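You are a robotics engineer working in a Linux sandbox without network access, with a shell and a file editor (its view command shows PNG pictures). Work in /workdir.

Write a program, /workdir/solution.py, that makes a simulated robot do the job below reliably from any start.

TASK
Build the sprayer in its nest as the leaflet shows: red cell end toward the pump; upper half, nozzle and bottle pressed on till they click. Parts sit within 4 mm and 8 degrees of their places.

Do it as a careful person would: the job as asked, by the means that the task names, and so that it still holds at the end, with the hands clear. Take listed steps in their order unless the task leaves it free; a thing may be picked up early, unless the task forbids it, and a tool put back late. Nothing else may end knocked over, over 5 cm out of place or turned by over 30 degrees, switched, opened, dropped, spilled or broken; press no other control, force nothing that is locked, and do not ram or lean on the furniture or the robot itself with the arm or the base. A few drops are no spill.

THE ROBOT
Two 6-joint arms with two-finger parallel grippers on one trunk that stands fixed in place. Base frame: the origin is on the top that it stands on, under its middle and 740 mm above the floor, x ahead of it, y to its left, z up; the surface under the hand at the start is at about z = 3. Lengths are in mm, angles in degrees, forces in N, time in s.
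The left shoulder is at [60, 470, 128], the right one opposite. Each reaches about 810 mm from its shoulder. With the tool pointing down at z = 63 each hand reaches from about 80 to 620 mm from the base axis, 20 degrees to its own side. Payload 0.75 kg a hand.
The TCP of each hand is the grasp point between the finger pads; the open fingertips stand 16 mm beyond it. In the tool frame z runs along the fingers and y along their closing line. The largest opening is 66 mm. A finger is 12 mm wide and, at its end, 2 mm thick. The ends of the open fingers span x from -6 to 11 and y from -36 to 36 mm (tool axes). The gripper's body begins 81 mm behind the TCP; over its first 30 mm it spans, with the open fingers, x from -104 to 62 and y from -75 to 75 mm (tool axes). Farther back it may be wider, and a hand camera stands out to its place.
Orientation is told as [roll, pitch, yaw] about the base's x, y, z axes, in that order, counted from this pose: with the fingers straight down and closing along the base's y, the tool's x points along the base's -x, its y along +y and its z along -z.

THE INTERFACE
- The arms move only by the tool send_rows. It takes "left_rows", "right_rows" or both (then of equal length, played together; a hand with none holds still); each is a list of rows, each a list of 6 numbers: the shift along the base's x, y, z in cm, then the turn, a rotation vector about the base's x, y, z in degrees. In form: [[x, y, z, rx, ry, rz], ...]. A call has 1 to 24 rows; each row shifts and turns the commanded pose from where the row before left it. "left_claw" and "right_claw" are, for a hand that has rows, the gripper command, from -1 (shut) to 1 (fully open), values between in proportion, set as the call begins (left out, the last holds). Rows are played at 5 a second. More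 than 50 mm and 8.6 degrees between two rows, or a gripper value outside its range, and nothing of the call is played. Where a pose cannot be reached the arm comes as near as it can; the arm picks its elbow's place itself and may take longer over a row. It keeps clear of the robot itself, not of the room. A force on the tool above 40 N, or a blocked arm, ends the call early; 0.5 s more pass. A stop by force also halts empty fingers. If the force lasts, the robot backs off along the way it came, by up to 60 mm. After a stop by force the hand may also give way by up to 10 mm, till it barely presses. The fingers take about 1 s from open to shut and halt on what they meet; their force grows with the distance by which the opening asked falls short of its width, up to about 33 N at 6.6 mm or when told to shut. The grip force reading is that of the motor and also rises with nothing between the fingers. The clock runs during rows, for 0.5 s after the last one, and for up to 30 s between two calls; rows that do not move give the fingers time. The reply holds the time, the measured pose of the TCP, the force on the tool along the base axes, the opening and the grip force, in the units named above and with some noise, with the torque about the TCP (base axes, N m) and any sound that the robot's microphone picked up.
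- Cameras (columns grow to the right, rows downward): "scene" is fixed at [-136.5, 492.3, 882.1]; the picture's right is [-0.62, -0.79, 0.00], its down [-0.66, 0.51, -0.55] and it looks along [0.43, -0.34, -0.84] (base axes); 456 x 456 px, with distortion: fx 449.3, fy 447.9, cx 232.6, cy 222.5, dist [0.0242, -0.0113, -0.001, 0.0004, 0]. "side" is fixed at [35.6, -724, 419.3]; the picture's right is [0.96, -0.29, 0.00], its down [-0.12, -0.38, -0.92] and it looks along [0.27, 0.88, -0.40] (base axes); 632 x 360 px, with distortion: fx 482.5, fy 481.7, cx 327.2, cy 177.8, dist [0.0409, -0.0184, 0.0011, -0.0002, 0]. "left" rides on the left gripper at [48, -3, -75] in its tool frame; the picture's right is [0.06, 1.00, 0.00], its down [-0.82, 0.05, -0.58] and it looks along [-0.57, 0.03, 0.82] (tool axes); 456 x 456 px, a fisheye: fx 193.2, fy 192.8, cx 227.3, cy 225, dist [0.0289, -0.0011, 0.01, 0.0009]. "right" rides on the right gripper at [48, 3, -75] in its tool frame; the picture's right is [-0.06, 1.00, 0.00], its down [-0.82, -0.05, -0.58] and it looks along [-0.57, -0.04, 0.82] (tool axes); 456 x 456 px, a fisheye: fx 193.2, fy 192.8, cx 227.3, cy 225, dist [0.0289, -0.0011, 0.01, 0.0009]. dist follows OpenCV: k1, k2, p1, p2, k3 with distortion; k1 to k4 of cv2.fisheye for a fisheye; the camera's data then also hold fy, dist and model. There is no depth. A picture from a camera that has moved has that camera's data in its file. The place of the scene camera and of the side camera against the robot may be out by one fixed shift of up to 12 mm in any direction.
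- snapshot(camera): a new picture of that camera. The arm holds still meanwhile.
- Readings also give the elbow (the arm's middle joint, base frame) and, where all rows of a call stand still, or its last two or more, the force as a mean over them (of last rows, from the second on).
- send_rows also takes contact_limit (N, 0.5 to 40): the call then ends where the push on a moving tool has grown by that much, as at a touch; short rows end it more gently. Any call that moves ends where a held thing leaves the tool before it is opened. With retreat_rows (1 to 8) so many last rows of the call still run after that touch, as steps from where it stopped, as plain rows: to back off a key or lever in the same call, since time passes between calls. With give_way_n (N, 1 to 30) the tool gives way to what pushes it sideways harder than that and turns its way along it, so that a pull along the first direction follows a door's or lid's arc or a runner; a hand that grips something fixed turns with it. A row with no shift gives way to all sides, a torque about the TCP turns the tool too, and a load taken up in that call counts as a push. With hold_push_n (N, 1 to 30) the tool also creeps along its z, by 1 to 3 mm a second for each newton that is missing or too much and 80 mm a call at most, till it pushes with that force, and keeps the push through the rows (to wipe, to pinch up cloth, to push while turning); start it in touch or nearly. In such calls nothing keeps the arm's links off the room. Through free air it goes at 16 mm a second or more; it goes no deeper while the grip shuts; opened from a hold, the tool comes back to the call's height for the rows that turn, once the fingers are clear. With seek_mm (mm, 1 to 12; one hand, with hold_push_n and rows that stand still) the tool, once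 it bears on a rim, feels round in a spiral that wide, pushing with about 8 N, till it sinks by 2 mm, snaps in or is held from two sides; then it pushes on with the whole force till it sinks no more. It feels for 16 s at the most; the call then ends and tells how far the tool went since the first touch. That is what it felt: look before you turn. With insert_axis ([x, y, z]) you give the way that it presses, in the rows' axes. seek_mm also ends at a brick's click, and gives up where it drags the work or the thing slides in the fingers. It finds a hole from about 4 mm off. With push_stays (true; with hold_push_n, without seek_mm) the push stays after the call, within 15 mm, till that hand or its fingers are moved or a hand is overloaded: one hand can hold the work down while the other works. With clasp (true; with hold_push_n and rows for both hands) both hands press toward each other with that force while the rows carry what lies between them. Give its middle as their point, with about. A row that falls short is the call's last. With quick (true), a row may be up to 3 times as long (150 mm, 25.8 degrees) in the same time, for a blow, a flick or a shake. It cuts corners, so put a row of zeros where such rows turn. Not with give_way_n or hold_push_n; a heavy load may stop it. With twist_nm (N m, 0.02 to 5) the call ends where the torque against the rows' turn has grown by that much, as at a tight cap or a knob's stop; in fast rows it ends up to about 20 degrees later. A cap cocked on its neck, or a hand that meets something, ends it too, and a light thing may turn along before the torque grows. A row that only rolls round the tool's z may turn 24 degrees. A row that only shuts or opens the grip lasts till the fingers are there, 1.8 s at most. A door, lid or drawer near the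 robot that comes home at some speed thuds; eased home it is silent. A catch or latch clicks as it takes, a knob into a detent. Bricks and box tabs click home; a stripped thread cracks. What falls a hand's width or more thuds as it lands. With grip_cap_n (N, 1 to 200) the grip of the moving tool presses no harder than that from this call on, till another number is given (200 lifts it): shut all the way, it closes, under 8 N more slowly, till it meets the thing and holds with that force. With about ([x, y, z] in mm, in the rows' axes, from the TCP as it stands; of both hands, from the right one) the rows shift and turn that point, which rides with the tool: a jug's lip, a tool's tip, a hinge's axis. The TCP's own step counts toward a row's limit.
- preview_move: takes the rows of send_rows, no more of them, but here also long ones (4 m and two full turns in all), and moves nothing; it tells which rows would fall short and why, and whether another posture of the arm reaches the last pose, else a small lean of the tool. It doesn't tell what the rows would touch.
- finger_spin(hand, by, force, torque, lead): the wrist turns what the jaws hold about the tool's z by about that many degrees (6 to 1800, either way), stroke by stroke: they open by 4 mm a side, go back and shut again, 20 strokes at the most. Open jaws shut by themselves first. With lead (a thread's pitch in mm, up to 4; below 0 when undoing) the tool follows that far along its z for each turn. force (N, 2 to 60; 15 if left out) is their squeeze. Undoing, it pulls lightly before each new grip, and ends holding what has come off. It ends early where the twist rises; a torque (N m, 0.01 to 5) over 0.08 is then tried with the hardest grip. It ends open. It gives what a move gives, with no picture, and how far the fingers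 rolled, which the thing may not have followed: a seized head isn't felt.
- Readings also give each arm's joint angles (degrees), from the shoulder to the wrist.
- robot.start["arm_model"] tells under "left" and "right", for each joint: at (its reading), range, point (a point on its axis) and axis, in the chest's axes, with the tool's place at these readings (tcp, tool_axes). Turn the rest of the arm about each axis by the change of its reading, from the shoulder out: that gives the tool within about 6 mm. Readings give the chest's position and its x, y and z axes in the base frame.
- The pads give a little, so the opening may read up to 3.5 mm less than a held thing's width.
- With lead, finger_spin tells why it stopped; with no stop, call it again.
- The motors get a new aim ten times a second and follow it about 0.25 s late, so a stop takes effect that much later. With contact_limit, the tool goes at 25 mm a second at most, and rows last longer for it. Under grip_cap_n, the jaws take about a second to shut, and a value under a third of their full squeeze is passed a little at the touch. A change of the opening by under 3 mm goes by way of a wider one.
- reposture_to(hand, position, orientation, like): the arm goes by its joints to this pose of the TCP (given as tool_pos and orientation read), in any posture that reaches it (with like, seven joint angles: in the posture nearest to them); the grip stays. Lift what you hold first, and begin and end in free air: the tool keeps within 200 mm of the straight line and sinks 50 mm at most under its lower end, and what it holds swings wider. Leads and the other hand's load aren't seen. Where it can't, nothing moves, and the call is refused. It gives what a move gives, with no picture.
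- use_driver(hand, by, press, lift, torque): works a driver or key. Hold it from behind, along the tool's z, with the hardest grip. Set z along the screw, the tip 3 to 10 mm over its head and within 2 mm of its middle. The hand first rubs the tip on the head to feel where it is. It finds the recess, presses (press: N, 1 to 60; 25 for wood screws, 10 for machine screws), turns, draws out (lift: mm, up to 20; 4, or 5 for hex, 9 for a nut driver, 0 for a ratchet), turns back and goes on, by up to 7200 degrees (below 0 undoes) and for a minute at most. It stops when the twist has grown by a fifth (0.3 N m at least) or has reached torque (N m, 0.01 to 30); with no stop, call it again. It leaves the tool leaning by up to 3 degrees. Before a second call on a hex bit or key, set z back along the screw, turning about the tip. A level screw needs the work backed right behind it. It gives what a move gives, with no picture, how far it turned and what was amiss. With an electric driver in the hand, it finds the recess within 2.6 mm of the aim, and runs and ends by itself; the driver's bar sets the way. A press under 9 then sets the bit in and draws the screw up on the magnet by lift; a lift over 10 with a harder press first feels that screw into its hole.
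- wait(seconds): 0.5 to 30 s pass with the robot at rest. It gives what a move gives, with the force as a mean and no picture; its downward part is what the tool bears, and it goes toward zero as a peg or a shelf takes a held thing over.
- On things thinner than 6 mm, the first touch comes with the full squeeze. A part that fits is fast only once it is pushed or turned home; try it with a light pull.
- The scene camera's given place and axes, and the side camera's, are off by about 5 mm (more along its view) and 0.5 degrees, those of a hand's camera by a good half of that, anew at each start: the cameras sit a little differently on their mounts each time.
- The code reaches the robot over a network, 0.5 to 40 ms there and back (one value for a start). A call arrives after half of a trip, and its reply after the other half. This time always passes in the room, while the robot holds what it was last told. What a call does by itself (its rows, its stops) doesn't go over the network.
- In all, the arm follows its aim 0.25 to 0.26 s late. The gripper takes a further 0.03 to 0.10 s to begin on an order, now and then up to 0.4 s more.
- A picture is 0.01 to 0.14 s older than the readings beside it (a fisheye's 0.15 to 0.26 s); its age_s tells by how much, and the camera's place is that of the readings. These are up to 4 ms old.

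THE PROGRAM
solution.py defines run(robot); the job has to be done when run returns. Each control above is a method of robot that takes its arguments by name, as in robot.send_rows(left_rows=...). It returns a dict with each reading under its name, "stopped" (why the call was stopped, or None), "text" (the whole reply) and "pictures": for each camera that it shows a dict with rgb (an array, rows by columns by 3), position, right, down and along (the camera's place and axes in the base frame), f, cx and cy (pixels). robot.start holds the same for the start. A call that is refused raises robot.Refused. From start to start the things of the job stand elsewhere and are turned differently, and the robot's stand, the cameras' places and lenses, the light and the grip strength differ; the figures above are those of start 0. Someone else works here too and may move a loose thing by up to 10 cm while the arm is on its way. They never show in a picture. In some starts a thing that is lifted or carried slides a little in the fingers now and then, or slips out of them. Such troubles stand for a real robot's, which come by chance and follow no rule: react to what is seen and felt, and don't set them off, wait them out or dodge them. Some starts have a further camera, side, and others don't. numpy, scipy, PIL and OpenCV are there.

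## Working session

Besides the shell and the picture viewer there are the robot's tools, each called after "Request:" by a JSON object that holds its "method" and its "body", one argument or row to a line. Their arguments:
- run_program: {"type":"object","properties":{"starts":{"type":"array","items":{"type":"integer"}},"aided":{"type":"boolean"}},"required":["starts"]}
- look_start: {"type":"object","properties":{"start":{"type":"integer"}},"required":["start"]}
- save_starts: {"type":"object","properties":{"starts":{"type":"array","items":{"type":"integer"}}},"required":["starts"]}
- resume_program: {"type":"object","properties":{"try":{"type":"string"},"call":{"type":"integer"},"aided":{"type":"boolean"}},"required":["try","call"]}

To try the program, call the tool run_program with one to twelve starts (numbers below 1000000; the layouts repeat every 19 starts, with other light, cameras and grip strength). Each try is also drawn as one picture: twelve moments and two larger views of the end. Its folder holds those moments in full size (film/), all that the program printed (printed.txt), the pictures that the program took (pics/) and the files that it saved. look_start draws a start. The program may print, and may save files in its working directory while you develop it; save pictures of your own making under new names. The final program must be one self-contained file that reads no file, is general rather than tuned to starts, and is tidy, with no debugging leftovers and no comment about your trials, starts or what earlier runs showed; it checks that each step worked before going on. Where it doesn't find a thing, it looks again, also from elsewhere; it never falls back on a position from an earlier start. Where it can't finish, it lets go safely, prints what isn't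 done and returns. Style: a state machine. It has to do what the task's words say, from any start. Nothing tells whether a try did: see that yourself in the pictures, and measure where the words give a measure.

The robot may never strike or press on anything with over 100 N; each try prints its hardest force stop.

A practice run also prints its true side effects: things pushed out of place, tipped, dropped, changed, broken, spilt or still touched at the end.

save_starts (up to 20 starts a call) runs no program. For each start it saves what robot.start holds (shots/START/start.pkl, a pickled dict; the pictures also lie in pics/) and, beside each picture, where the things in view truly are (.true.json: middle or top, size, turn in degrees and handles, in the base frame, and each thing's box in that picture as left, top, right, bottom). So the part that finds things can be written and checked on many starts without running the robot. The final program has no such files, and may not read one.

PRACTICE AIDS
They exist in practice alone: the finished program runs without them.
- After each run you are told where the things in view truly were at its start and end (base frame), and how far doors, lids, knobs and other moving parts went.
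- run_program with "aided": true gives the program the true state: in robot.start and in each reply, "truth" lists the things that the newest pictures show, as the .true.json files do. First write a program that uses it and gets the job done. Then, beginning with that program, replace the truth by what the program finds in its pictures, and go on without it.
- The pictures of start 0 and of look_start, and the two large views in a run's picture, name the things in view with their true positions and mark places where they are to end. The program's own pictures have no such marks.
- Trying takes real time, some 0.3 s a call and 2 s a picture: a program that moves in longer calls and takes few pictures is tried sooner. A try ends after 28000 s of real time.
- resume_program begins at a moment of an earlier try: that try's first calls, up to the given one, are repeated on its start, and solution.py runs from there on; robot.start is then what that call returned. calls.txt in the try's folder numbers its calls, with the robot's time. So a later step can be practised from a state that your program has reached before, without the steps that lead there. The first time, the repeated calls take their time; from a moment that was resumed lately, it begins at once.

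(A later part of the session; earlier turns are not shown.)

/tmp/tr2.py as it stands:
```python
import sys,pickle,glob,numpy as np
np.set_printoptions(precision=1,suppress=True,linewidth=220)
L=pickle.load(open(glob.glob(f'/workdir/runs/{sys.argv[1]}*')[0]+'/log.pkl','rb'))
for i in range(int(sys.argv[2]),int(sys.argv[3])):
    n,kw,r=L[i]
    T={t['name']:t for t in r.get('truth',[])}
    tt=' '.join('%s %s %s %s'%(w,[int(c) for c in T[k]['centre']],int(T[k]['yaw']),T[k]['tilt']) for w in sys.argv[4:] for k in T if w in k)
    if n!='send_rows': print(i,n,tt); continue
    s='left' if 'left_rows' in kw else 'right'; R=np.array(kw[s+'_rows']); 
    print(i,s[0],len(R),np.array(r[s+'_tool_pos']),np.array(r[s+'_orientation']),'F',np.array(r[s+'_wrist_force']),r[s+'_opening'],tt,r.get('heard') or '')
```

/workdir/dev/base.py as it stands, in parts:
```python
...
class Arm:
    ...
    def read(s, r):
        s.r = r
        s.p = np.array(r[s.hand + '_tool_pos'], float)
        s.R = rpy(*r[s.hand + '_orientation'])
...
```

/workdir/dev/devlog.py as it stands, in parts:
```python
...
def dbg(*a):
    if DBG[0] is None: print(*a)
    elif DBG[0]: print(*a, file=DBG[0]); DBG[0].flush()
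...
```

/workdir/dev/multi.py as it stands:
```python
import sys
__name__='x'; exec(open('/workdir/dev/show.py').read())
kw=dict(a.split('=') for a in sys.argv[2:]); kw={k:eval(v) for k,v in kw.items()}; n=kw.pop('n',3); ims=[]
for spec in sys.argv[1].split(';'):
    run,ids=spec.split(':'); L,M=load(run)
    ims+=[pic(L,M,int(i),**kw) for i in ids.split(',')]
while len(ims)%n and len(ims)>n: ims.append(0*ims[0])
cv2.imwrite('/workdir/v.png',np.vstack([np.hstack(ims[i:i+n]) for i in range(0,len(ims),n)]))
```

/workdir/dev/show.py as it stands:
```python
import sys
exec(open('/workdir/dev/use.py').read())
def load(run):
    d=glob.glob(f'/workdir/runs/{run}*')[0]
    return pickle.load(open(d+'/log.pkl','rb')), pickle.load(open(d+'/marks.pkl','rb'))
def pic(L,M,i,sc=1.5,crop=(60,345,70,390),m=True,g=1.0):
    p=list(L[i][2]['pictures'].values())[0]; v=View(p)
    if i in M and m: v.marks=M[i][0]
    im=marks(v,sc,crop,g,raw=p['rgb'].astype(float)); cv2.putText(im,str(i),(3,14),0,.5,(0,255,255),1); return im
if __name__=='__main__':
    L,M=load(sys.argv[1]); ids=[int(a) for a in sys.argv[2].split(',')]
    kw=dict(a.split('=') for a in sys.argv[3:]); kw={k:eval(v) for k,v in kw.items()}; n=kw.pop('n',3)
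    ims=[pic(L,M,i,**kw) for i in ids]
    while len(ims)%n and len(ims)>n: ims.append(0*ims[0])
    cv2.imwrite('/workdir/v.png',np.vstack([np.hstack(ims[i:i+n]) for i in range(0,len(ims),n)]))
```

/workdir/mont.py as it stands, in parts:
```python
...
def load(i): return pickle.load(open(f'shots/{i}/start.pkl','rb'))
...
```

```bash
cd /workdir && python /tmp/tr2.py 054_start92 184 252 lower muzzle | cut -c1-170; python dev/multi.py "054_start92:189,203,215,218,232,250" sc=1.4 n=3 "crop=(0,345,20,436)"
```

```text
184 snapshot lower [234, 29, 18] -90 0 muzzle [343, -253, 47] 0 90
185 r 10 [292.  -65.3  80.1] [  -0.2    1.7 -176.9] F [ 0.4 -0.8  2.1] 4.4 lower [234, 29, 18] -90 0 muzzle [296, -72, 58] 0 90 
186 snapshot lower [234, 29, 18] -90 0 muzzle [296, -72, 58] 0 90
187 r 4 [291.2 -64.3  67.1] [  -0.2    1.2 -176.8] F [0.9 0.3 2.7] 4.4 lower [234, 29, 18] -90 0 muzzle [294, -71, 44] 0 90 
188 r 4 [291.  -61.3  56.9] [  -0.3    0.8 -176.9] F [-4.4 -6.  -0.3] 4.4 lower [234, 29, 18] -90 0 muzzle [294, -68, 34] 0 90 
189 snapshot lower [234, 29, 18] -90 0 muzzle [294, -68, 34] 0 90
190 r 2 [291.4 -57.1  56.9] [  -1.5    0.9 -176.5] F [-4.2 -5.6  0.4] 4.4 lower [234, 31, 18] -90 0 muzzle [295, -63, 34] 0 91 
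191 r 2 [292.1 -58.1  55. ] [  -0.7    0.9 -176.5] F [-4.  -5.8  0.4] 4.4 lower [234, 32, 18] -90 0 muzzle [295, -65, 32] 0 90 
192 r 2 [292.1 -58.   55. ] [  -0.5    1.1 -176.9] F [-1.   0.   1.5] 4.4 lower [234, 32, 18] -90 0 muzzle [295, -65, 32] 0 90 
193 r 2 [291.6 -59.9  54.8] [  -0.1    0.9 -176.8] F [-2.5 -4.4 -0.7] 4.4 lower [234, 32, 18] -90 0 muzzle [295, -66, 32] 0 90 
194 r 2 [293.  -58.6  57.7] [  -0.6    1.4 -176.8] F [ 2.6  5.6 -1.2] 4.4 lower [234, 32, 18] -90 0 muzzle [296, -65, 35] 0 90 
195 r 2 [291.8 -58.5  55.9] [  -0.5    1.  -176.7] F [-2.  -2.7  0.6] 4.4 lower [234, 32, 18] -90 0 muzzle [295, -65, 33] 0 90 
196 r 3 [291.9 -59.   54.7] [  -0.3    1.  -176.7] F [-0.7 -1.9  1.7] 4.4 lower [234, 32, 18] -90 0 muzzle [295, -65, 32] 0 90 
197 r 3 [291.  -60.4  50.5] [   0.4    0.5 -176.7] F [-3.7 -5.5 -0.1] 4.4 lower [234, 32, 18] -90 0 muzzle [294, -67, 28] 0 89 
198 r 3 [291.1 -60.2  50.3] [   0.4    0.6 -176.7] F [-0.4 -1.8  3.2] 4.4 lower [234, 32, 18] -90 0 muzzle [294, -67, 28] 0 89 
199 r 3 [291.2 -60.1  50.3] [   0.4    0.6 -176.6] F [-1.8 -3.3  6.5] 4.4 lower [234, 32, 18] -90 0 muzzle [294, -67, 28] 0 89 
200 r 3 [291.3 -60.   50.2] [   0.6    0.5 -176.7] F [-3.6 -6.2  7.9] 4.4 lower [234, 32, 18] -90 0 muzzle [294, -67, 28] 0 89 
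201 r 4 [290.9 -60.   61.2] [   0.5    0.5 -176.6] F [ 0.6 -0.1 -3.8] 4.4 lower [234, 31, 18] -90 0 muzzle [294, -67, 39] 0 89 
202 r 4 [292.8 -64.3  60.2] [   0.     1.5 -177. ] F [ 4.2  8.8 -1.6] 4.4 lower [234, 31, 18] -90 0 muzzle [296, -71, 38] 0 90 
203 snapshot lower [234, 31, 18] -90 0 muzzle [296, -71, 38] 0 90
204 r 2 [291.6 -64.6  53.7] [   0.2    0.9 -176. ] F [-0.6 -0.5  1.8] 4.4 lower [234, 31, 18] -90 0 muzzle [295, -71, 31] 1 90 
205 r 2 [291.6 -63.9  54. ] [   0.1    1.2 -176.3] F [ 2.7  5.2 -2.4] 4.4 lower [234, 31, 18] -90 0 muzzle [295, -71, 31] 1 90 
206 r 2 [291.7 -64.1  55. ] [   0.1    1.4 -176.2] F [ 2.8  7.1 -1.3] 4.4 lower [234, 31, 18] -90 0 muzzle [295, -71, 32] 1 90 
207 r 2 [291.7 -64.1  55.3] [   0.1    1.4 -176.2] F [ 2.7  6.3 -1.9] 4.4 lower [234, 31, 18] -90 0 muzzle [295, -71, 33] 1 90 
208 r 2 [292.4 -63.5  56.4] [  -0.1    1.7 -176.4] F [ 2.5  6.8 -0.8] 4.4 lower [234, 31, 18] -90 0 muzzle [296, -70, 34] 1 90 
209 r 3 [292.4 -63.   56.4] [  -0.2    1.9 -176.2] F [-3.   0.   1.4] 4.4 lower [234, 31, 18] -90 0 muzzle [296, -70, 34] 1 90 
210 r 3 [292.  -63.1  55.2] [  -0.2    2.  -176.1] F [-0.6  2.7  4.7] 4.4 lower [234, 31, 18] -90 0 muzzle [295, -69, 33] 1 90 
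211 r 3 [291.9 -63.2  54.9] [  -0.2    1.9 -176.1] F [-1.9  0.2  3.6] 4.4 lower [234, 31, 18] -90 0 muzzle [295, -70, 32] 1 90 
212 r 3 [291.1 -63.1  53.1] [  -0.1    1.9 -176. ] F [-1.5  1.1  3.7] 4.4 lower [234, 31, 18] -90 0 muzzle [295, -69, 31] 1 90 
213 r 3 [291.  -63.   52.6] [  -0.1    1.8 -176.1] F [-3.2 -3.5  7.3] 4.4 lower [234, 31, 18] -90 0 muzzle [295, -69, 30] 1 90 
214 r 3 [290.8 -62.8  52.6] [   0.     1.8 -176.1] F [-4.5 -4.7  9.8] 4.4 lower [234, 31, 18] -90 0 muzzle [295, -69, 30] 1 90 
215 snapshot lower [234, 31, 18] -90 0 muzzle [295, -69, 30] 1 90
216 r 3 [294.6 -64.1  61.9] [  -0.3    2.3 -176.4] F [ 1.4  2.4 -2.8] 4.4 lower [234, 31, 18] -90 0 muzzle [299, -71, 39] 1 90 
217 r 3 [293.2 -66.6  59.3] [  -0.1    1.5 -175.7] F [0.6 1.  2. ] 4.4 lower [234, 31, 18] -90 0 muzzle [297, -73, 37] 1 90 
218 snapshot lower [234, 31, 18] -90 0 muzzle [297, -73, 37] 1 90
219 r 2 [292.5 -64.7  56.1] [  -0.6    1.  -176. ] F [-0.9 -0.4  3. ] 4.4 lower [234, 31, 18] -90 0 muzzle [296, -71, 33] 1 90 
220 r 2 [291.9 -65.2  55.4] [  -0.3    1.3 -175.7] F [-1.2  1.6  3.4] 4.4 lower [234, 31, 18] -90 0 muzzle [295, -72, 33] 1 90 
221 r 2 [291.9 -65.9  55.5] [   0.     1.5 -175.7] F [-3.6 -1.6  1.2] 4.4 lower [234, 31, 18] -90 0 muzzle [295, -72, 33] 1 90 
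222 r 2 [291.8 -66.   55.1] [   0.1    1.4 -176.2] F [-2.8  0.1  2.8] 4.4 lower [234, 31, 18] -90 0 muzzle [295, -72, 32] 1 90 
223 r 2 [291.8 -66.   55. ] [   0.1    1.4 -176. ] F [-2.5 -1.7  3.3] 4.4 lower [234, 31, 18] -90 0 muzzle [295, -72, 32] 1 90 
224 r 2 [291.8 -65.7  54.8] [   0.1    1.4 -175.9] F [-2.7  0.   2.9] 4.4 lower [234, 31, 18] -90 0 muzzle [295, -72, 32] 1 90 
225 r 2 [291.6 -65.5  54.9] [   0.2    1.8 -176. ] F [ 0.3  3.3 -2.5] 4.4 lower [234, 31, 18] -90 0 muzzle [295, -72, 32] 1 90 
226 r 2 [292.4 -65.   56.8] [   0.2    2.4 -175.9] F [-0.2  5.9 -1.1] 4.4 lower [234, 31, 18] -89 0 muzzle [296, -72, 34] 1 90 
227 r 2 [292.3 -64.8  56.6] [   0.3    2.6 -176.1] F [-3.7 -1.5  4.1] 4.4 lower [234, 31, 18] -89 0 muzzle [296, -72, 34] 1 90 
228 r 2 [292.2 -65.1  56.4] [   0.5    2.6 -175.8] F [-3.9 -2.7  3.3] 4.4 lower [234, 31, 18] -89 0 muzzle [296, -72, 34] 1 89 
229 r 3 [292.3 -65.3  56.1] [   0.5    2.6 -175.8] F [-4.3  0.3  5.9] 4.4 lower [234, 31, 18] -89 0 muzzle [296, -72, 34] 1 89 
230 r 3 [291.  -65.8  52.8] [   1.     2.3 -175.7] F [-5.9 -3.5  5.2] 4.4 lower [234, 31, 18] -89 0 muzzle [295, -73, 30] 1 89 
231 r 3 [291.  -65.8  52.8] [   1.     2.3 -175.7] F [-4.7  0.3  9.2] 4.4 lower [234, 31, 18] -89 0 muzzle [295, -73, 30] 1 89 
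232 snapshot lower [234, 31, 18] -89 0 muzzle [295, -73, 30] 1 89
233 r 3 [299.9 -71.5  58.4] [   1.2    2.7 -176.8] F [ 0.   0.2 -4.3] 4.4 lower [234, 31, 18] -89 0 muzzle [304, -78, 36] 0 89 
234 r 4 [294.2 -67.2  60.5] [  -0.2    1.2 -175.6] F [ 2.4  2.6 -2.7] 4.4 lower [234, 31, 18] -89 0 muzzle [298, -74, 38] 1 90 
235 snapshot lower [234, 31, 18] -89 0 muzzle [298, -74, 38] 1 90
236 r 2 [292.1 -67.   54.1] [   0.2    0.4 -175.9] F [-2.4 -4.3  0.9] 4.4 lower [234, 31, 18] -89 0 muzzle [295, -73, 32] 1 90 
237 r 2 [292.1 -67.   55.5] [   0.2    0.6 -175.7] F [ 1.6  4.5 -1.9] 4.4 lower [234, 31, 18] -89 0 muzzle [295, -73, 33] 1 90 
238 r 2 [292.2 -66.9  55.8] [   0.2    0.8 -176. ] F [ 0.5  1.6 -3.3] 4.4 lower [234, 31, 18] -89 0 muzzle [295, -73, 33] 1 90 
239 r 2 [292.3 -66.7  55.9] [   0.3    1.  -175.9] F [-1.   0.  -1.9] 4.4 lower [234, 31, 18] -89 0 muzzle [296, -73, 34] 1 90 
240 r 2 [292.4 -66.6  56.2] [   0.3    1.2 -176. ] F [ 1.   4.2 -1.7] 4.4 lower [234, 31, 18] -89 0 muzzle [296, -73, 34] 1 90 
241 r 2 [292.6 -65.7  56.2] [   0.2    1.5 -175.8] F [-4.9 -3.8  1.9] 4.4 lower [234, 31, 18] -89 0 muzzle [296, -72, 34] 1 90 
242 r 2 [292.3 -66.5  55.5] [   0.6    1.5 -175.7] F [-3.6 -4.9  1.4] 4.4 lower [234, 31, 18] -89 0 muzzle [296, -73, 33] 1 89 
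243 r 2 [292.1 -66.4  55.4] [   0.8    1.7 -176.1] F [-4.2 -2.1  3. ] 4.4 lower [234, 31, 18] -89 0 muzzle [296, -73, 33] 1 89 
244 r 2 [292.1 -66.4  55.4] [   0.8    1.8 -176.1] F [-5.4 -4.   2. ] 4.4 lower [234, 31, 18] -89 0 muzzle [296, -73, 33] 1 89 
245 r 2 [292.1 -66.4  55.3] [   1.     2.  -175.9] F [-5.7 -3.3  2.7] 4.4 lower [234, 31, 18] -89 0 muzzle [296, -73, 33] 1 89 
246 r 3 [292.1 -66.4  55.2] [   1.     2.  -175.9] F [-4.5 -1.7  4.6] 4.4 lower [234, 31, 18] -89 0 muzzle [296, -73, 33] 1 89 
247 r 3 [291.2 -66.2  53. ] [   1.3    1.8 -175.8] F [-4.4 -3.2  3.8] 4.4 lower [234, 31, 18] -89 0 muzzle [295, -73, 30] 1 89 
248 r 3 [291.2 -66.2  52.8] [   1.3    1.9 -175.7] F [-4.4 -1.3  6.8] 4.4 lower [234, 31, 18] -89 0 muzzle [295, -73, 30] 1 89 
249 r 3 [291.2 -66.1  52.7] [   1.4    1.9 -175.7] F [-4.3 -1.9  9.6] 4.4 lower [234, 31, 18] -89 0 muzzle [295, -73, 30] 1 88 
250 snapshot lower [234, 31, 18] -89 0 muzzle [295, -73, 30] 1 88
251 r 3 [298.  -70.8  57.7] [   1.4    2.3 -176.2] F [ 0.5  1.6 -3.3] 4.4 lower [234, 31, 18] -89 0 muzzle [302, -78, 35] 1 88 
```

View /workdir/v.png

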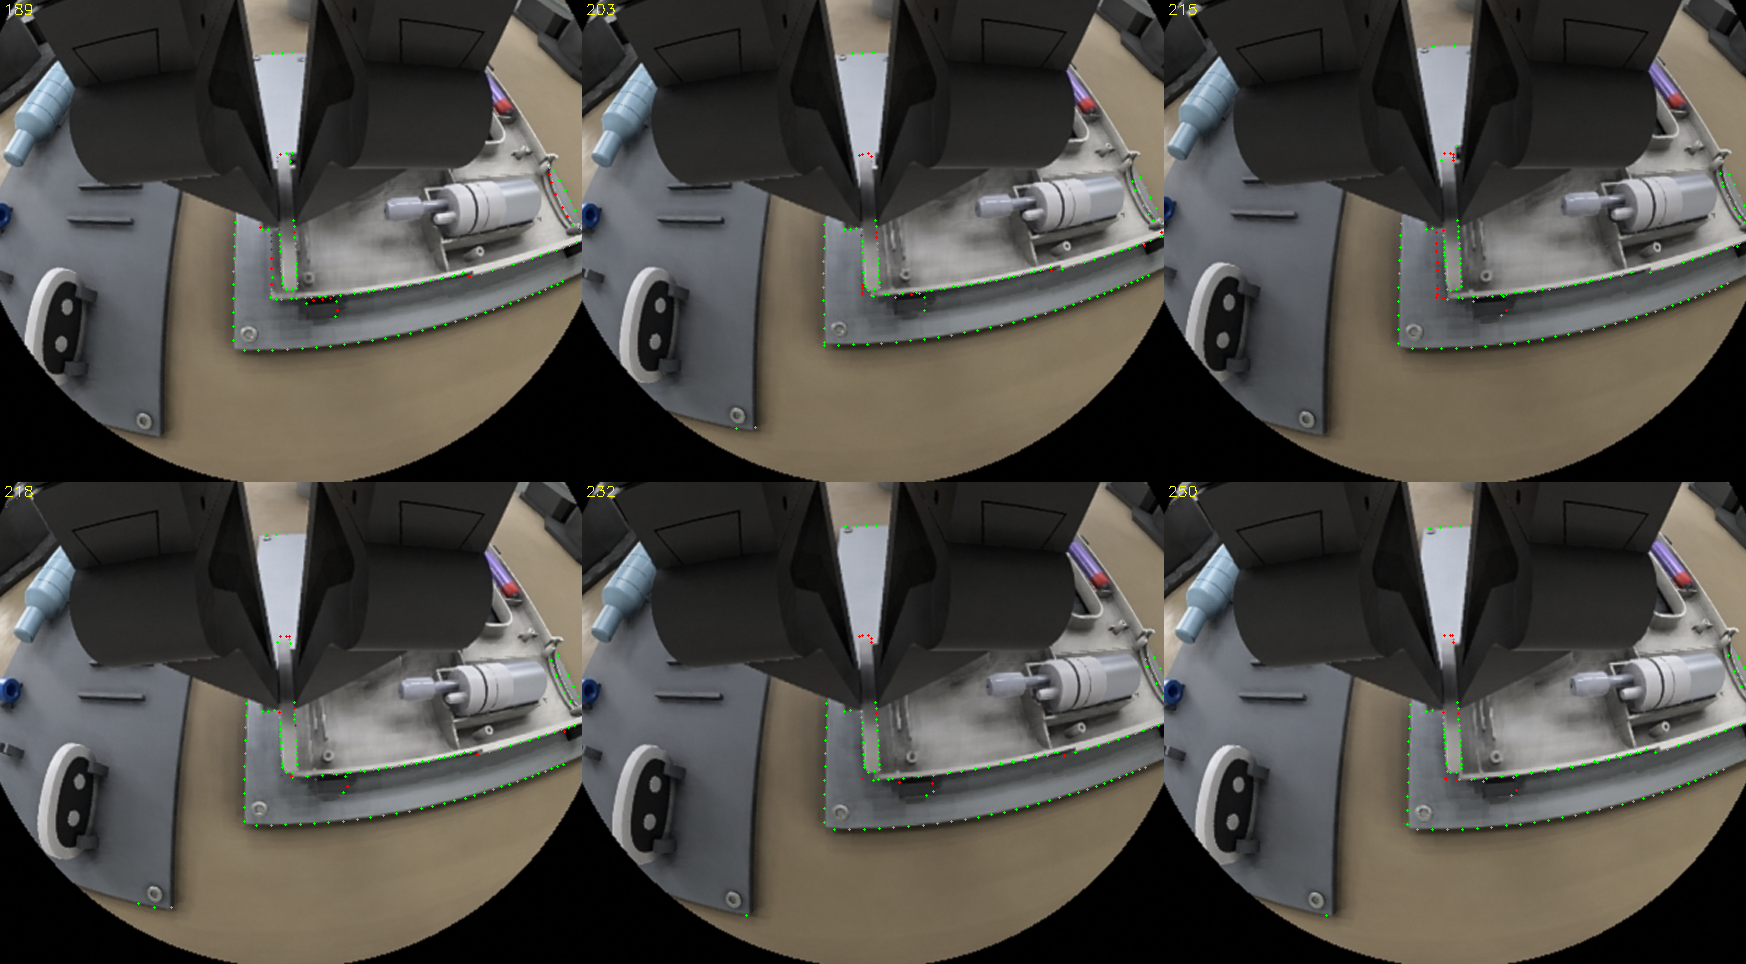

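```bash
cd /workdir && cat dev/taps2.py; for r in 049 050 051 054; do echo == $r; cat runs/${r}_*/dbg.txt | grep SETBACK | sort | uniq -c | sort -rn | head -12; done
```

```text
import pickle,re,glob,sys,numpy as np,math
N={'collar':('flanged bottle collar',(-26.7+1.2,-57.9)),'muzzle plate':('muzzle plate',(0,-99)),'switch panel':('black-keyed switch panel',(0,95))}
np.set_printoptions(precision=1,suppress=True,linewidth=200)
for d in sorted(glob.glob('/workdir/runs/'+sys.argv[1])):
    L=pickle.load(open(d+'/log.pkl','rb')); lines=open(d+'/dbg.txt').read().split('\n'); call=0; out=[]
    for i,l in enumerate(lines):
        m=re.match(r'   look (\d+)',l)
        if m: call=int(m[1])
        if l.startswith('STATE slot'): n=0
        if l.startswith('   felt'):
            m=re.match(r'   offset (.*?) \[(.*?)\]',lines[i+1]); name=m[1]; off=np.array([float(x) for x in m[2].split()])
            T={t['name']:t for t in L[call][2].get('truth',[])}
            if N[name][0] not in T or 'lower housing half' not in T: continue
            h=T['lower housing half']; a=math.radians(h['yaw']+90); R=np.array([[math.cos(a),-math.sin(a)],[math.sin(a),math.cos(a)]]); t=T[N[name][0]]
            rel=R.T@(np.array(t['centre'][:2])-h['centre'][:2])-[58.5,0]-N[name][1]
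            if name==sys.argv[2]: out.append('%s %d n%d felt %5s sunk %5s est %s true %s z%d tilt %s %s'%(d[-11:],call,n,l.split()[1],l.split()[2] if len(l.split())>2 else '',off,rel,t['centre'][2],t['tilt'],'ACCEPT' if 'release' in lines[i+2] else ''))
            n+=1
    if len(out)>int(sys.argv[3]): print('\n'.join(out))
== 049
      8 SETBACK the pump lies where no hand can take it
      6 SETBACK the lower half does not lie in the fingers as it should
      5 SETBACK the bottle has swung in the fingers
      3 SETBACK the pump is not where it was
      2 SETBACK the lower half has swung in the fingers
      2 SETBACK the lower half does not go down into the nest
      2 SETBACK the left arm was stopped: stopped in row 1 (left hand): the held thing left the tool; the commanded pose is now the measured one
      1 SETBACK the upper half is not where it was
      1 SETBACK the upper half does not lie in the fingers as it should
      1 SETBACK the switch panel does not lie in the fingers as it should
      1 SETBACK the muzzle plate does not go down into its groove
      1 SETBACK the left arm was stopped: stopped in row 6 (left hand): the held thing left the tool; the commanded pose is now the measured one
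== 050
      8 SETBACK the nozzle does not click
      3 SETBACK the lower half does not lie in the fingers as it should
      2 SETBACK the upper half is not where it was
      2 SETBACK the pump is not where it was
      1 SETBACK the upper half has not clicked
      1 SETBACK the upper half does not lie in the fingers as it should
      1 SETBACK the nozzle is not where it was
      1 SETBACK the muzzle plate does not lie in its seat
      1 SETBACK the lower half has swung in the fingers
      1 SETBACK the left arm was stopped: stopped in row 1 (left hand): the held thing left the tool; the commanded pose is now the measured one
      1 SETBACK the cell is not where it was
== 051
      6 SETBACK the muzzle plate does not go down into its groove
      4 SETBACK the cell is not where it was
      3 SETBACK the lower half has left its seat
      3 SETBACK the cell does not lie in its seat
      2 SETBACK it found no way there; nothing moved
      1 SETBACK the right arm was stopped: out of reach
      1 SETBACK the pump is not where it was
      1 SETBACK the lower half has swung in the fingers
      1 SETBACK the lower half does not lie in its seat
      1 SETBACK the fingers did not close on the cell
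      1 SETBACK the cell does not lie in the fingers as it should
== 054
      9 SETBACK a latch has come undone
      6 SETBACK the muzzle plate does not go down into its groove
      5 SETBACK the collar does not lie in the fingers as it should
      3 SETBACK the fingers did not close on the nozzle
      2 SETBACK the lower half has swung in the fingers
      1 SETBACK the upper half is not where it was
      1 SETBACK the left arm was stopped: stopped in row 6 (left hand): the held thing left the tool; the commanded pose is now the measured one
      1 SETBACK the left arm was stopped: stopped in row 11 (left hand): the held thing left the tool; the commanded pose is now the measured one
      1 SETBACK the fingers did not close on the cell
      1 SETBACK the cell is not where it was
```

```bash
cd /workdir && python dev/taps2.py "05[014]*_*" "muzzle plate" 0 > /tmp/mz.txt; python - <<'E'
import re,numpy as np
np.set_printoptions(precision=2,suppress=True,linewidth=200)
R=[]
for l in open('/tmp/mz.txt'):
    m=re.match(r'(\S+) (\d+) n(\d) felt +(\S+) sunk +(\S+) est \[(.*?)\] true \[(.*?)\] z(\d+) tilt (\d+) ?(\w*)',l)
    if not m: continue
    est=np.array(m[6].split(),float); tr=np.array(m[7].split(),float)
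    R.append((int(m[3]),float(m[4]),est[0],est[1],est[2],tr[0],tr[1],int(m[8])-28,m[10]=='ACCEPT'))
R=np.array(R); print(len(R))
for sel,nm in ((R[:,0]==0,'first'),(R[:,0]>0,'later')):
    A=R[sel]; print(nm,len(A),'acc',A[:,8].mean().round(2),'est y',A[:,3].mean().round(2),A[:,3].std().round(2),'true y',A[:,6].mean().round(2),A[:,6].std().round(2),'err xyz',(A[:,2:5]-A[:,5:8]).mean(0),(A[:,2:5]-A[:,5:8]).std(0))
for y in range(-6,5):
    A=R[np.round(R[:,6])==y]
    if len(A): print(y,len(A),'true z',np.bincount((A[:,7]+4).astype(int).clip(0,9),minlength=10),'acc',A[:,8].sum())
E
grep " n0 " /tmp/mz.txt | grep -v ACCEPT | cut -c1-150
```

```text
135
first 48 acc 0.42 est y 0.74 1.53 true y 0.37 1.84 err xyz [-0.56  0.38  2.02] [1.13 1.25 1.44]
later 87 acc 0.18 est y 0.06 2.03 true y -0.72 2.93 err xyz [0.17 0.78 2.93] [1.26 2.11 1.52]
-6 4 true z [0 0 0 0 0 0 4 0 0 0] acc 0.0
-5 4 true z [0 0 0 0 0 0 4 0 0 0] acc 0.0
-4 6 true z [0 0 0 0 0 0 3 1 2 0] acc 0.0
-3 9 true z [0 0 0 0 0 0 7 0 2 0] acc 0.0
-2 6 true z [0 0 0 0 0 0 1 4 1 0] acc 0.0
-1 26 true z [ 0  0  0  0 10 14  2  0  0  0] acc 10.0
0 33 true z [ 0  0  0  0 24  9  0  0  0  0] acc 22.0
1 10 true z [0 0 0 0 3 1 4 2 0 0] acc 3.0
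2 17 true z [0 0 0 0 0 4 3 9 1 0] acc 1.0
3 9 true z [0 0 0 0 0 1 5 2 1 0] acc 0.0
4 8 true z [0 0 0 0 0 1 3 3 0 1] acc 0.0
050_start66 291 n0 felt  2.16 sunk -0.31 est [-0.5  1.7  3.3  0.2 -0.3  0.1] true [1.5 2. ] z30 tilt 91 
050_start77 278 n0 felt  5.14 sunk -3.29 est [ 0.2  2.9 11.   0.4  1.6  0. ] true [-1.5  4. ] z34 tilt 89 
051_start74 280 n0 felt  1.87 sunk -0.02 est [-0.7  3.6  2.8  0.9  0.4  0.1] true [-0.1  4. ] z29 tilt 92 
051_start79 231 n0 felt   2.1 sunk -0.25 est [-0.5  2.   2.6  0.5  0.5 -0.2] true [-0.2  2. ] z29 tilt 91 
051_start81 272 n0 felt  1.57 sunk  0.28 est [-0.1  2.9  2.9  1.1 -0.1  0.1] true [0.8 2.9] z29 tilt 92 
051_start82 229 n0 felt  1.15 sunk   0.7 est [-0.2  0.1  1.8  0.2 -0.2 -0.4] true [-0.2 -0. ] z28 tilt 91 
051_start82 321 n0 felt   4.7 sunk -2.85 est [ 1.5 -0.3  4.3 -0.1 -2.8  0.2] true [1.5 0. ] z28 tilt 89 
051_start82 438 n0 felt  2.48 sunk -0.63 est [ 0.4  2.4  7.  -0.6  0.1 -0. ] true [0.8 2. ] z32 tilt 89 
051_start85 484 n0 felt  1.68 sunk  0.17 est [-0.2 -0.4  0.7 -0.  -0.4 -0.1] true [0.5 0. ] z28 tilt 90 
051_start86 300 n0 felt  2.06 sunk -0.21 est [-0.1  2.6  3.3  0.8 -0.   0. ] true [-0.2  3. ] z30 tilt 91 
051_start87 290 n0 felt  1.61 sunk  0.24 est [-0.3  1.2  5.7  0.4 -1.4  0.4] true [0.5 1. ] z30 tilt 90 
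051_start87 402 n0 felt  0.18 sunk  1.67 est [ 0.2 -0.5  5.8 -0.7 -1.1  0.2] true [-0.5 -1. ] z29 tilt 89 
051_start87 517 n0 felt -0.17 sunk  2.02 est [ 0.1  0.6  5.4 -0.2  0.2 -0.1] true [-0.5  0. ] z29 tilt 89 
051_start89 253 n0 felt -0.11 sunk  1.96 est [-0.8 -2.1 -0.2 -0.4  0.9  0.3] true [0.5 0. ] z28 tilt 90 
54_start101 260 n0 felt   1.6 sunk  0.25 est [ 0.1  2.7  3.8  0.3 -1.   0.2] true [0.8 2.9] z30 tilt 90 
54_start104 302 n0 felt  2.54 sunk -0.69 est [-0.1 -2.1  2.9 -0.4 -0.7 -0.3] true [ 0.5 -3. ] z30 tilt 91 
54_start106 253 n0 felt  1.96 sunk -0.11 est [-1.3  2.5  1.6  0.2 -0.3  0. ] true [0.8 2. ] z29 tilt 91 
054_start91 279 n0 felt  2.16 sunk -0.31 est [-0.5  3.3  2.9  0.8 -0.5  0.3] true [0.8 2. ] z29 tilt 92 
054_start92 215 n0 felt  4.13 sunk -2.28 est [-0.1  2.3  4.   0.1 -0.8 -0.1] true [ 2.5 -1. ] z30 tilt 90 
054_start92 317 n0 felt  3.27 sunk -1.42 est [ 0.   0.4  4.3 -0.2  0.4 -0.1] true [-0.3 -4. ] z30 tilt 89 
054_start92 401 n0 felt  3.25 sunk  -1.4 est [-0.   1.8  4.6  0.3 -0.  -0.2] true [-0.3 -3. ] z30 tilt 89 
054_start92 510 n0 felt  2.28 sunk -0.43 est [-0.1  0.1  4.4  0.1 -0.3 -0. ] true [-0.3 -3. ] z30 tilt 89 
054_start94 230 n0 felt  1.24 sunk  0.61 est [ 0.5 -0.2  3.   0.1 -0.2 -0.1] true [ 1.5 -1. ] z29 tilt 90 
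054_start95 204 n0 felt   2.4 sunk -0.55 est [ 0.6 -0.7  5.1 -0.1 -1.5  0.1] true [-0.3 -2. ] z31 tilt 88 
054_start96 308 n0 felt  0.11 sunk  1.74 est [-0.5 -0.2  1.2 -0.3 -8.3 -0.4] true [2.5 0. ] z28 tilt 90 
054_start98 258 n0 felt  0.56 sunk  1.29 est [ 2.2  2.8  7.6 -0.5 -1.9 -0.1] true [-0.2  2. ] z31 tilt 89 
054_start98 337 n0 felt  1.99 sunk -0.14 est [ 1.2  3.2  8.7 -0.4 -0.2  0.4] true [0.5 3. ] z31 tilt 89 
054_start98 421 n0 felt   2.3 sunk -0.45 est [0.6 4.  8.2 0.3 0.8 0. ] true [-0.5  4. ] z31 tilt 89 
```

```bash
cd /workdir && cat > /tmp/tr3.py <<'E'
import sys,pickle,glob,numpy as np,re
for arg in sys.argv[1:]:
    run,end=arg.split(':'); end=int(end); d=glob.glob(f'/workdir/runs/{run}')[0]
    L=pickle.load(open(d+'/log.pkl','rb'))
    a=max(int(m) for m in re.findall(r'STATE slot muzzle plate call (\d+)',open(d+'/dbg.txt').read()) if int(m)<end)
    o=[]
    for i in range(a+2,end+1):
        n,kw,r=L[i]; T={t['name']:t for t in r.get('truth',[])}
        h=T['lower housing half']['centre']; m=T['muzzle plate']['centre']
        if i==a+2: h0=h
        o.append('%s(%d|%d,%d,%d)'%('S' if n=='snapshot' else '',h[1]-h0[1],m[0]-h[0]-58.5,m[1]-h[1]+99,m[2]-28))
    print(run,' '.join(o))
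E
python /tmp/tr3.py 051_start74:280 051_start81:272 051_start86:300 054_start101:260 054_start106:253 054_start91:279 054_start104:302 054_start95:204
```

```text
051_start74 S(0|0,3,31) (0|3,2,16) (1|4,5,8) S(1|4,5,8) (1|1,5,2) (1|2,5,2) (2|2,5,4) (2|3,5,5) (2|2,5,4) (2|2,5,4) (2|2,6,3) (2|2,6,2) (2|2,6,2) (2|2,6,2) (2|3,5,11) (2|4,1,11) S(2|4,1,11) (2|2,1,3) (2|3,2,6) (2|3,2,6) (2|3,3,6) (2|3,5,6) (2|3,5,6) (2|2,5,3) (2|2,5,2) (2|1,5,1) (2|1,5,1) (2|1,5,1) S(2|1,5,1)
051_start81 S(0|0,3,32) (0|2,0,17) (0|3,3,7) S(0|3,3,7) (0|1,4,2) (1|2,5,4) (2|3,5,7) (1|4,5,6) (1|3,5,6) (1|1,5,2) (1|1,5,2) (1|2,5,1) (1|2,5,10) (1|3,-1,9) S(1|3,-1,9) (1|3,1,3) (1|3,4,7) (1|3,4,7) (1|4,4,6) (1|2,4,4) (1|2,4,1) (1|2,4,1) (1|2,4,1) S(1|2,4,1)
051_start86 S(0|1,4,28) (0|2,0,19) (0|0,4,5) S(0|0,4,5) (0|0,5,5) (1|2,5,6) (1|2,5,6) (2|3,5,6) (2|3,4,6) (2|2,4,6) (2|2,4,5) (2|2,4,2) (2|1,4,2) (2|2,4,2) (2|3,4,11) (2|3,-1,11) S(2|3,-1,11) (2|1,-2,3) (2|3,1,7) (2|3,2,9) (2|4,3,9) (2|4,3,8) (2|3,3,6) (1|2,4,2) (1|2,4,2) (1|1,4,2) (1|1,4,2) S(1|1,4,2)
054_start101 S(0|1,3,32) (0|3,0,15) (0|1,5,8) S(0|1,5,8) (0|3,6,5) (0|3,6,5) (0|3,6,5) (1|3,5,5) (1|3,5,4) (1|3,5,4) (0|2,6,3) (1|2,5,3) (1|2,5,4) (1|2,5,4) (1|2,5,4) (1|2,5,4) (1|2,5,2) (1|2,5,2) (1|2,5,2) (1|0,5,7) (0|2,3,11) S(0|2,3,11) (0|1,1,6) (0|1,3,6) (0|2,3,7) (0|3,4,7) (0|3,4,5) (0|2,4,4) (0|2,3,2) (0|2,4,2) (0|2,4,2) S(0|2,4,2)
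054_start106 S(0|-3,3,32) (0|2,0,17) (0|4,3,9) S(0|4,3,9) (1|4,6,8) (1|1,5,6) (1|2,6,6) (1|2,6,6) (1|2,6,6) (1|2,5,3) (1|1,6,2) (1|2,6,2) (1|0,7,11) (1|1,1,10) S(1|1,1,10) (1|2,0,6) (1|2,2,4) (1|3,3,5) (1|3,3,5) (1|3,3,6) (1|3,1,6) (1|3,1,6) (1|3,3,6) (1|3,3,6) (1|2,3,3) (1|1,3,2) (1|2,3,2) (1|2,3,1) S(1|2,3,1)
054_start91 S(0|0,2,29) (0|2,1,17) (0|1,4,6) S(0|1,4,6) (0|1,4,6) (2|3,5,6) (2|3,5,6) (2|1,5,6) (2|1,4,4) (2|1,5,4) (2|2,4,2) (2|2,5,2) (2|2,5,2) (2|1,4,11) (2|2,0,11) S(2|2,0,11) (2|1,-2,3) (2|3,1,6) (2|2,2,6) (2|3,3,7) (2|4,2,7) (2|2,2,8) (2|3,3,6) (2|2,3,4) (2|2,4,3) (2|2,3,2) (2|2,3,1) S(2|2,3,1)
054_start104 S(0|0,-1,29) (0|0,-1,18) (0|1,2,8) S(0|1,2,8) (0|0,4,5) (1|0,4,5) (1|0,4,4) (1|0,4,2) (1|0,4,2) (1|0,4,2) (1|0,3,10) (1|0,-3,10) S(1|0,-3,10) (1|0,-2,7) (1|0,-2,6) (1|0,-3,3) (1|0,-3,2) (1|0,-3,2) S(1|0,-3,2)
054_start95 S(0|0,2,30) (0|3,-3,16) (0|2,3,7) S(0|2,3,7) (0|2,5,5) (0|2,5,5) (0|2,5,5) (0|2,5,5) (0|2,5,5) (0|2,5,5) (0|2,5,5) (0|2,5,5) (0|2,5,4) (0|2,5,4) (0|2,4,3) (0|2,4,3) (0|2,4,2) (0|1,4,2) (0|5,0,10) (0|2,-2,10) S(0|2,-2,10) (0|2,0,5) (0|2,0,5) (0|1,-1,3) (0|1,-1,3) (0|1,-1,3) S(0|1,-1,3)
```

```bash
cd /workdir && for r in 051_start74 051_start81 051_start86 054_start101 054_start106 054_start91; do echo == $r; awk '/STATE slot muzzle/{f=1} f' runs/$r/dbg.txt | cut -c1-130 | sed -n 2,11p; done
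```

```text
== 051_start74
   look 252 r nest 0.95/0.31 lower half 0.75/0.49 muzzle plate 0.58/0.61
   look 255 r nest 0.95/0.26 lower half 0.74/0.42 muzzle plate 0.86/0.60
   settle 4 [ 0.6  0.1  1.   0.8 -0.3 -0. ]
   touch 3.3 F -2.5 10.65 lag 1.7
   widened lower half 0 [0.19 0.43] [0.75 0.43]
   look 268 r nest 0.89/0.27 lower half 0.75/0.43 muzzle plate 0.70/0.59
   settle 4 [ 0.3  0.4  0.4 -0.4 -1.  -0. ]
   touch 4.7 F -2.3 8.88 lag 1.8
   look 280 r nest 0.92/0.25 lower half 0.73/0.39 muzzle plate 0.87/0.59
   felt 1.87 -0.02
== 051_start81
   look 249 r nest 0.80/0.31 lower half 0.88/0.47 muzzle plate 0.70/0.56
   look 252 r nest 0.79/0.24 lower half 0.91/0.37 muzzle plate 0.95/0.56
   settle 4 [-0.3 -0.4 -0.5  0.1 -0.3  0. ]
   touch 4.6 F 1.2 9.97 lag 1.5
   widened lower half 0 [0.29 0.36] [0.77 0.33]
   look 263 r nest 0.91/0.24 lower half 0.77/0.33 muzzle plate 0.74/0.56
   settle 2 [-0.2 -0.5 -0.4 -0.7  0.1 -0.1]
   touch 5.3 F -0.2 7.16 lag 1.4
   look 272 r nest 0.92/0.23 lower half 0.88/0.37 muzzle plate 0.95/0.56
   felt 1.57 0.28
== 051_start86
   look 273 r nest 0.93/0.31 lower half 0.79/0.42 muzzle plate 0.72/0.61
   look 276 r nest 0.92/0.23 lower half 0.68/0.36 muzzle plate 0.98/0.61
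   settle 5 [ 0.  -0.2 -0.2  0.9  0.4  0. ]
   touch 4.0 F -0.5 6.84 lag 1.3
   widened lower half 0 [0.19 0.36] [0.72 0.37]
   look 289 r nest 0.93/0.24 lower half 0.72/0.37 muzzle plate 0.70/0.58
   settle 3 [-0.1 -0.1 -1.8 -0.5 -0.3  0. ]
   touch 6.9 F -2.2 7.84 lag 1.4
   look 300 r nest 0.97/0.23 lower half 0.65/0.35 muzzle plate 0.85/0.59
   felt 2.06 -0.21
== 054_start101
   look 229 r nest 0.93/0.32 lower half 0.88/0.47 muzzle plate 0.79/0.63
   look 232 r nest 0.92/0.24 lower half 0.92/0.39 muzzle plate 1.00/0.63
   settle 9 [-1.3  1.   0.6 -0.3 -1.7  0. ]
   touch 2.7 F -1.9 9.39 lag 1.3
   look 250 r nest 0.95/0.25 lower half 0.79/0.40 muzzle plate 0.80/0.59
   settle 3 [ 0.1 -0.  -0.5  0.1  0.2 -0.1]
   touch 5.8 F -1.6 7.58 lag 1.2
   look 260 r nest 0.96/0.24 lower half 0.83/0.36 muzzle plate 0.91/0.59
   felt 1.6 0.25
   offset muzzle plate [ 0.1  2.7  3.8  0.3 -1.   0.2] T [345, -113, 30] 1 90 [13, 46]
== 054_start106
   look 225 r nest 0.79/0.32 lower half 0.86/0.53 muzzle plate 0.65/0.59
   look 228 r nest 0.91/0.28 lower half 0.76/0.42 muzzle plate 0.73/0.59
   settle 3 [-0.1  0.   1.2  0.2 -1.4 -0.5]
   touch 4.3 F -2.7 8.97 lag 1.2
   look 239 r nest 0.89/0.25 lower half 0.66/0.41 muzzle plate 0.72/0.59
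   settle 7 [-0.2  0.5  0.2  0.3  0.4  0.1]
   touch 4.7 F -2.0 7.32 lag 1.2
   look 253 r nest 0.90/0.25 lower half 0.65/0.40 muzzle plate 0.86/0.61
   felt 1.96 -0.11
   offset muzzle plate [-1.3  2.5  1.6  0.2 -0.3  0. ] T [345, -64, 29] 1 91 [12, 47]
== 054_start91
   look 252 r nest 0.91/0.31 lower half 0.86/0.52 muzzle plate 0.88/0.61
   look 255 r nest 0.96/0.23 lower half 0.91/0.39 muzzle plate 0.79/0.61
   settle 3 [-0.3 -0.4 -0.6  0.5  0.  -0.1]
   touch 4.9 F 1.2 8.4 lag 1.5
   look 267 r nest 0.91/0.25 lower half 0.91/0.37 muzzle plate 0.70/0.60
   settle 7 [-0.1 -0.5  0.2 -0.4 -0.1 -0. ]
   touch 4.8 F 2.2 8.18 lag 1.3
   look 279 r nest 0.91/0.23 lower half 0.87/0.37 muzzle plate 0.93/0.60
   felt 2.16 -0.31
   offset muzzle plate [-0.5  3.3  2.9  0.8 -0.5  0.3] T [295, -64, 29] 1 92 [12, 47]
```

```bash
cd /workdir && cat dev/ev.py | head -30; for n in collar "switch panel"; do python dev/taps2.py "05[014]*_*" "$n" 0 > /tmp/o.txt; echo $n $(grep -c " n0 " /tmp/o.txt) $(grep " n0 " /tmp/o.txt | grep -c ACCEPT) $(wc -l < /tmp/o.txt);  grep " n0 " /tmp/o.txt | grep -v ACCEPT | cut -c1-150 | head -12; done
```

```text
exec(open('/workdir/dev/use.py').read()); exec(open('/workdir/dev/devlog.py').read())
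DBG[0]=False
def study(): pass
class R0:
    log=[0]; Refused=KeyError
    def note(s,v): pass
def items(runs,sel=lambda d:True):
    for run in runs:
        start,D=pickle.load(open(f'/workdir/dev/ds_{run}.pkl','rb')); r=R0(); r.start=start; b=Job(r)
        for d in D:
            d['held']=next((h[0] for _,h in d['cp']['arms'] if h),None)
            if not sel(d): continue
            restore(b,d["cp"]); b.__dict__.pop("study",None); arm=next(a for a in b.arms if a.side==d['side']); v=View(d['pic']); v.raw=d['pic']['rgb']; v.pose=arm.pose()@arm.mount
            yield b,arm,v,d
RUNS=[f'044_start{s}' for s in (30,31,33,34,35,36,37)]
collar 35 26 49
050_start71 263 n0 felt  2.64 sunk -0.04 est [ 1.5  0.4  3.3 -0.  -0.4  0.3] true [ 2.  -0.1] z31 tilt 90 
050_start77 172 n0 felt  2.75 sunk -0.15 est [ 2.3  0.3  3.2 -0.  -0.6 -0.3] true [ 3.  -0.1] z31 tilt 91 
051_start79 172 n0 felt  2.55 sunk  0.05 est [ 2.   0.4  4.1  0.  -0.5  0. ] true [ 2.  -0.7] z31 tilt 92 
051_start84 186 n0 felt  2.19 sunk  0.41 est [ 1.8  0.3  3.3 -0.  -0.1  0. ] true [ 1.  -0.1] z31 tilt 90 
051_start86 220 n0 felt  2.55 sunk  0.05 est [ 1.7  0.4  3.4 -0.  -0.2 -0. ] true [2.  0.9] z31 tilt 90 
54_start101 183 n0 felt  2.62 sunk -0.02 est [ 2.3  0.4  2.9  0.  -0.2 -0.1] true [1.  0.3] z31 tilt 89 
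054_start91 223 n0 felt  2.83 sunk -0.23 est [ 2.   0.2  3.6 -0.  -0.8 -0.2] true [ 2.  -0.1] z31 tilt 90 
054_start92 155 n0 felt  2.79 sunk -0.19 est [ 1.5  0.3  3.4 -0.  -0.6  0.1] true [ 1.  -0.1] z31 tilt 90 
054_start98 172 n0 felt   3.0 sunk  -0.4 est [ 1.7  0.3  3.7 -0.  -0.4 -0.2] true [ 1.  -0.1] z31 tilt 90 
switch panel 35 25 46
050_start68 336 n0 felt  0.82 sunk -3.32 est [-0.3  0.5  0.4  0.7  0.4  0.1] true [ 1.1 -1. ] z28 tilt 90 
050_start72 314 n0 felt  3.26 sunk -5.76 est [-0.1 -2.5  3.  -1.8 -2.2  0.4] true [ 0.5 -3. ] z30 tilt 89 
050_start76 298 n0 felt  2.88 sunk -5.38 est [-0.2 -2.3  3.9  0.3 -0.1 -0.3] true [ 0.5 -4. ] z30 tilt 89 
050_start77 377 n0 felt  2.76 sunk -5.26 est [0.1 1.  1.8 0.4 0.3 0.6] true [ 1.5 -1. ] z30 tilt 90 
051_start74 365 n0 felt   1.1 sunk  -3.6 est [ 0.1 -0.6  0.8  0.4 -0.4  0.1] true [ 2.1 -2. ] z28 tilt 90 
051_start82 604 n0 felt  0.97 sunk -3.47 est [ 1.5 -0.3  1.4 -0.7 -2.9 -0.1] true [ 1.1 -1. ] z28 tilt 90 
051_start85 592 n0 felt  2.86 sunk -5.36 est [ 0.1 -2.9  3.8  0.5 -0.1  0.2] true [ 0.5 -4. ] z30 tilt 91 
054_start90 387 n0 felt  2.51 sunk -5.01 est [-0.2 -1.1  1.2  0.4  0.7 -0.1] true [ 1.5 -3. ] z30 tilt 89 
054_start94 300 n0 felt  2.75 sunk -5.25 est [0.9 0.1 1.9 0.2 0.2 0. ] true [0.5 1. ] z30 tilt 91 
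054_start98 485 n0 felt  3.11 sunk -5.61 est [-0.2  1.3  2.7 -1.2 -0.1 -1.1] true [0.5 2. ] z30 tilt 90 
```

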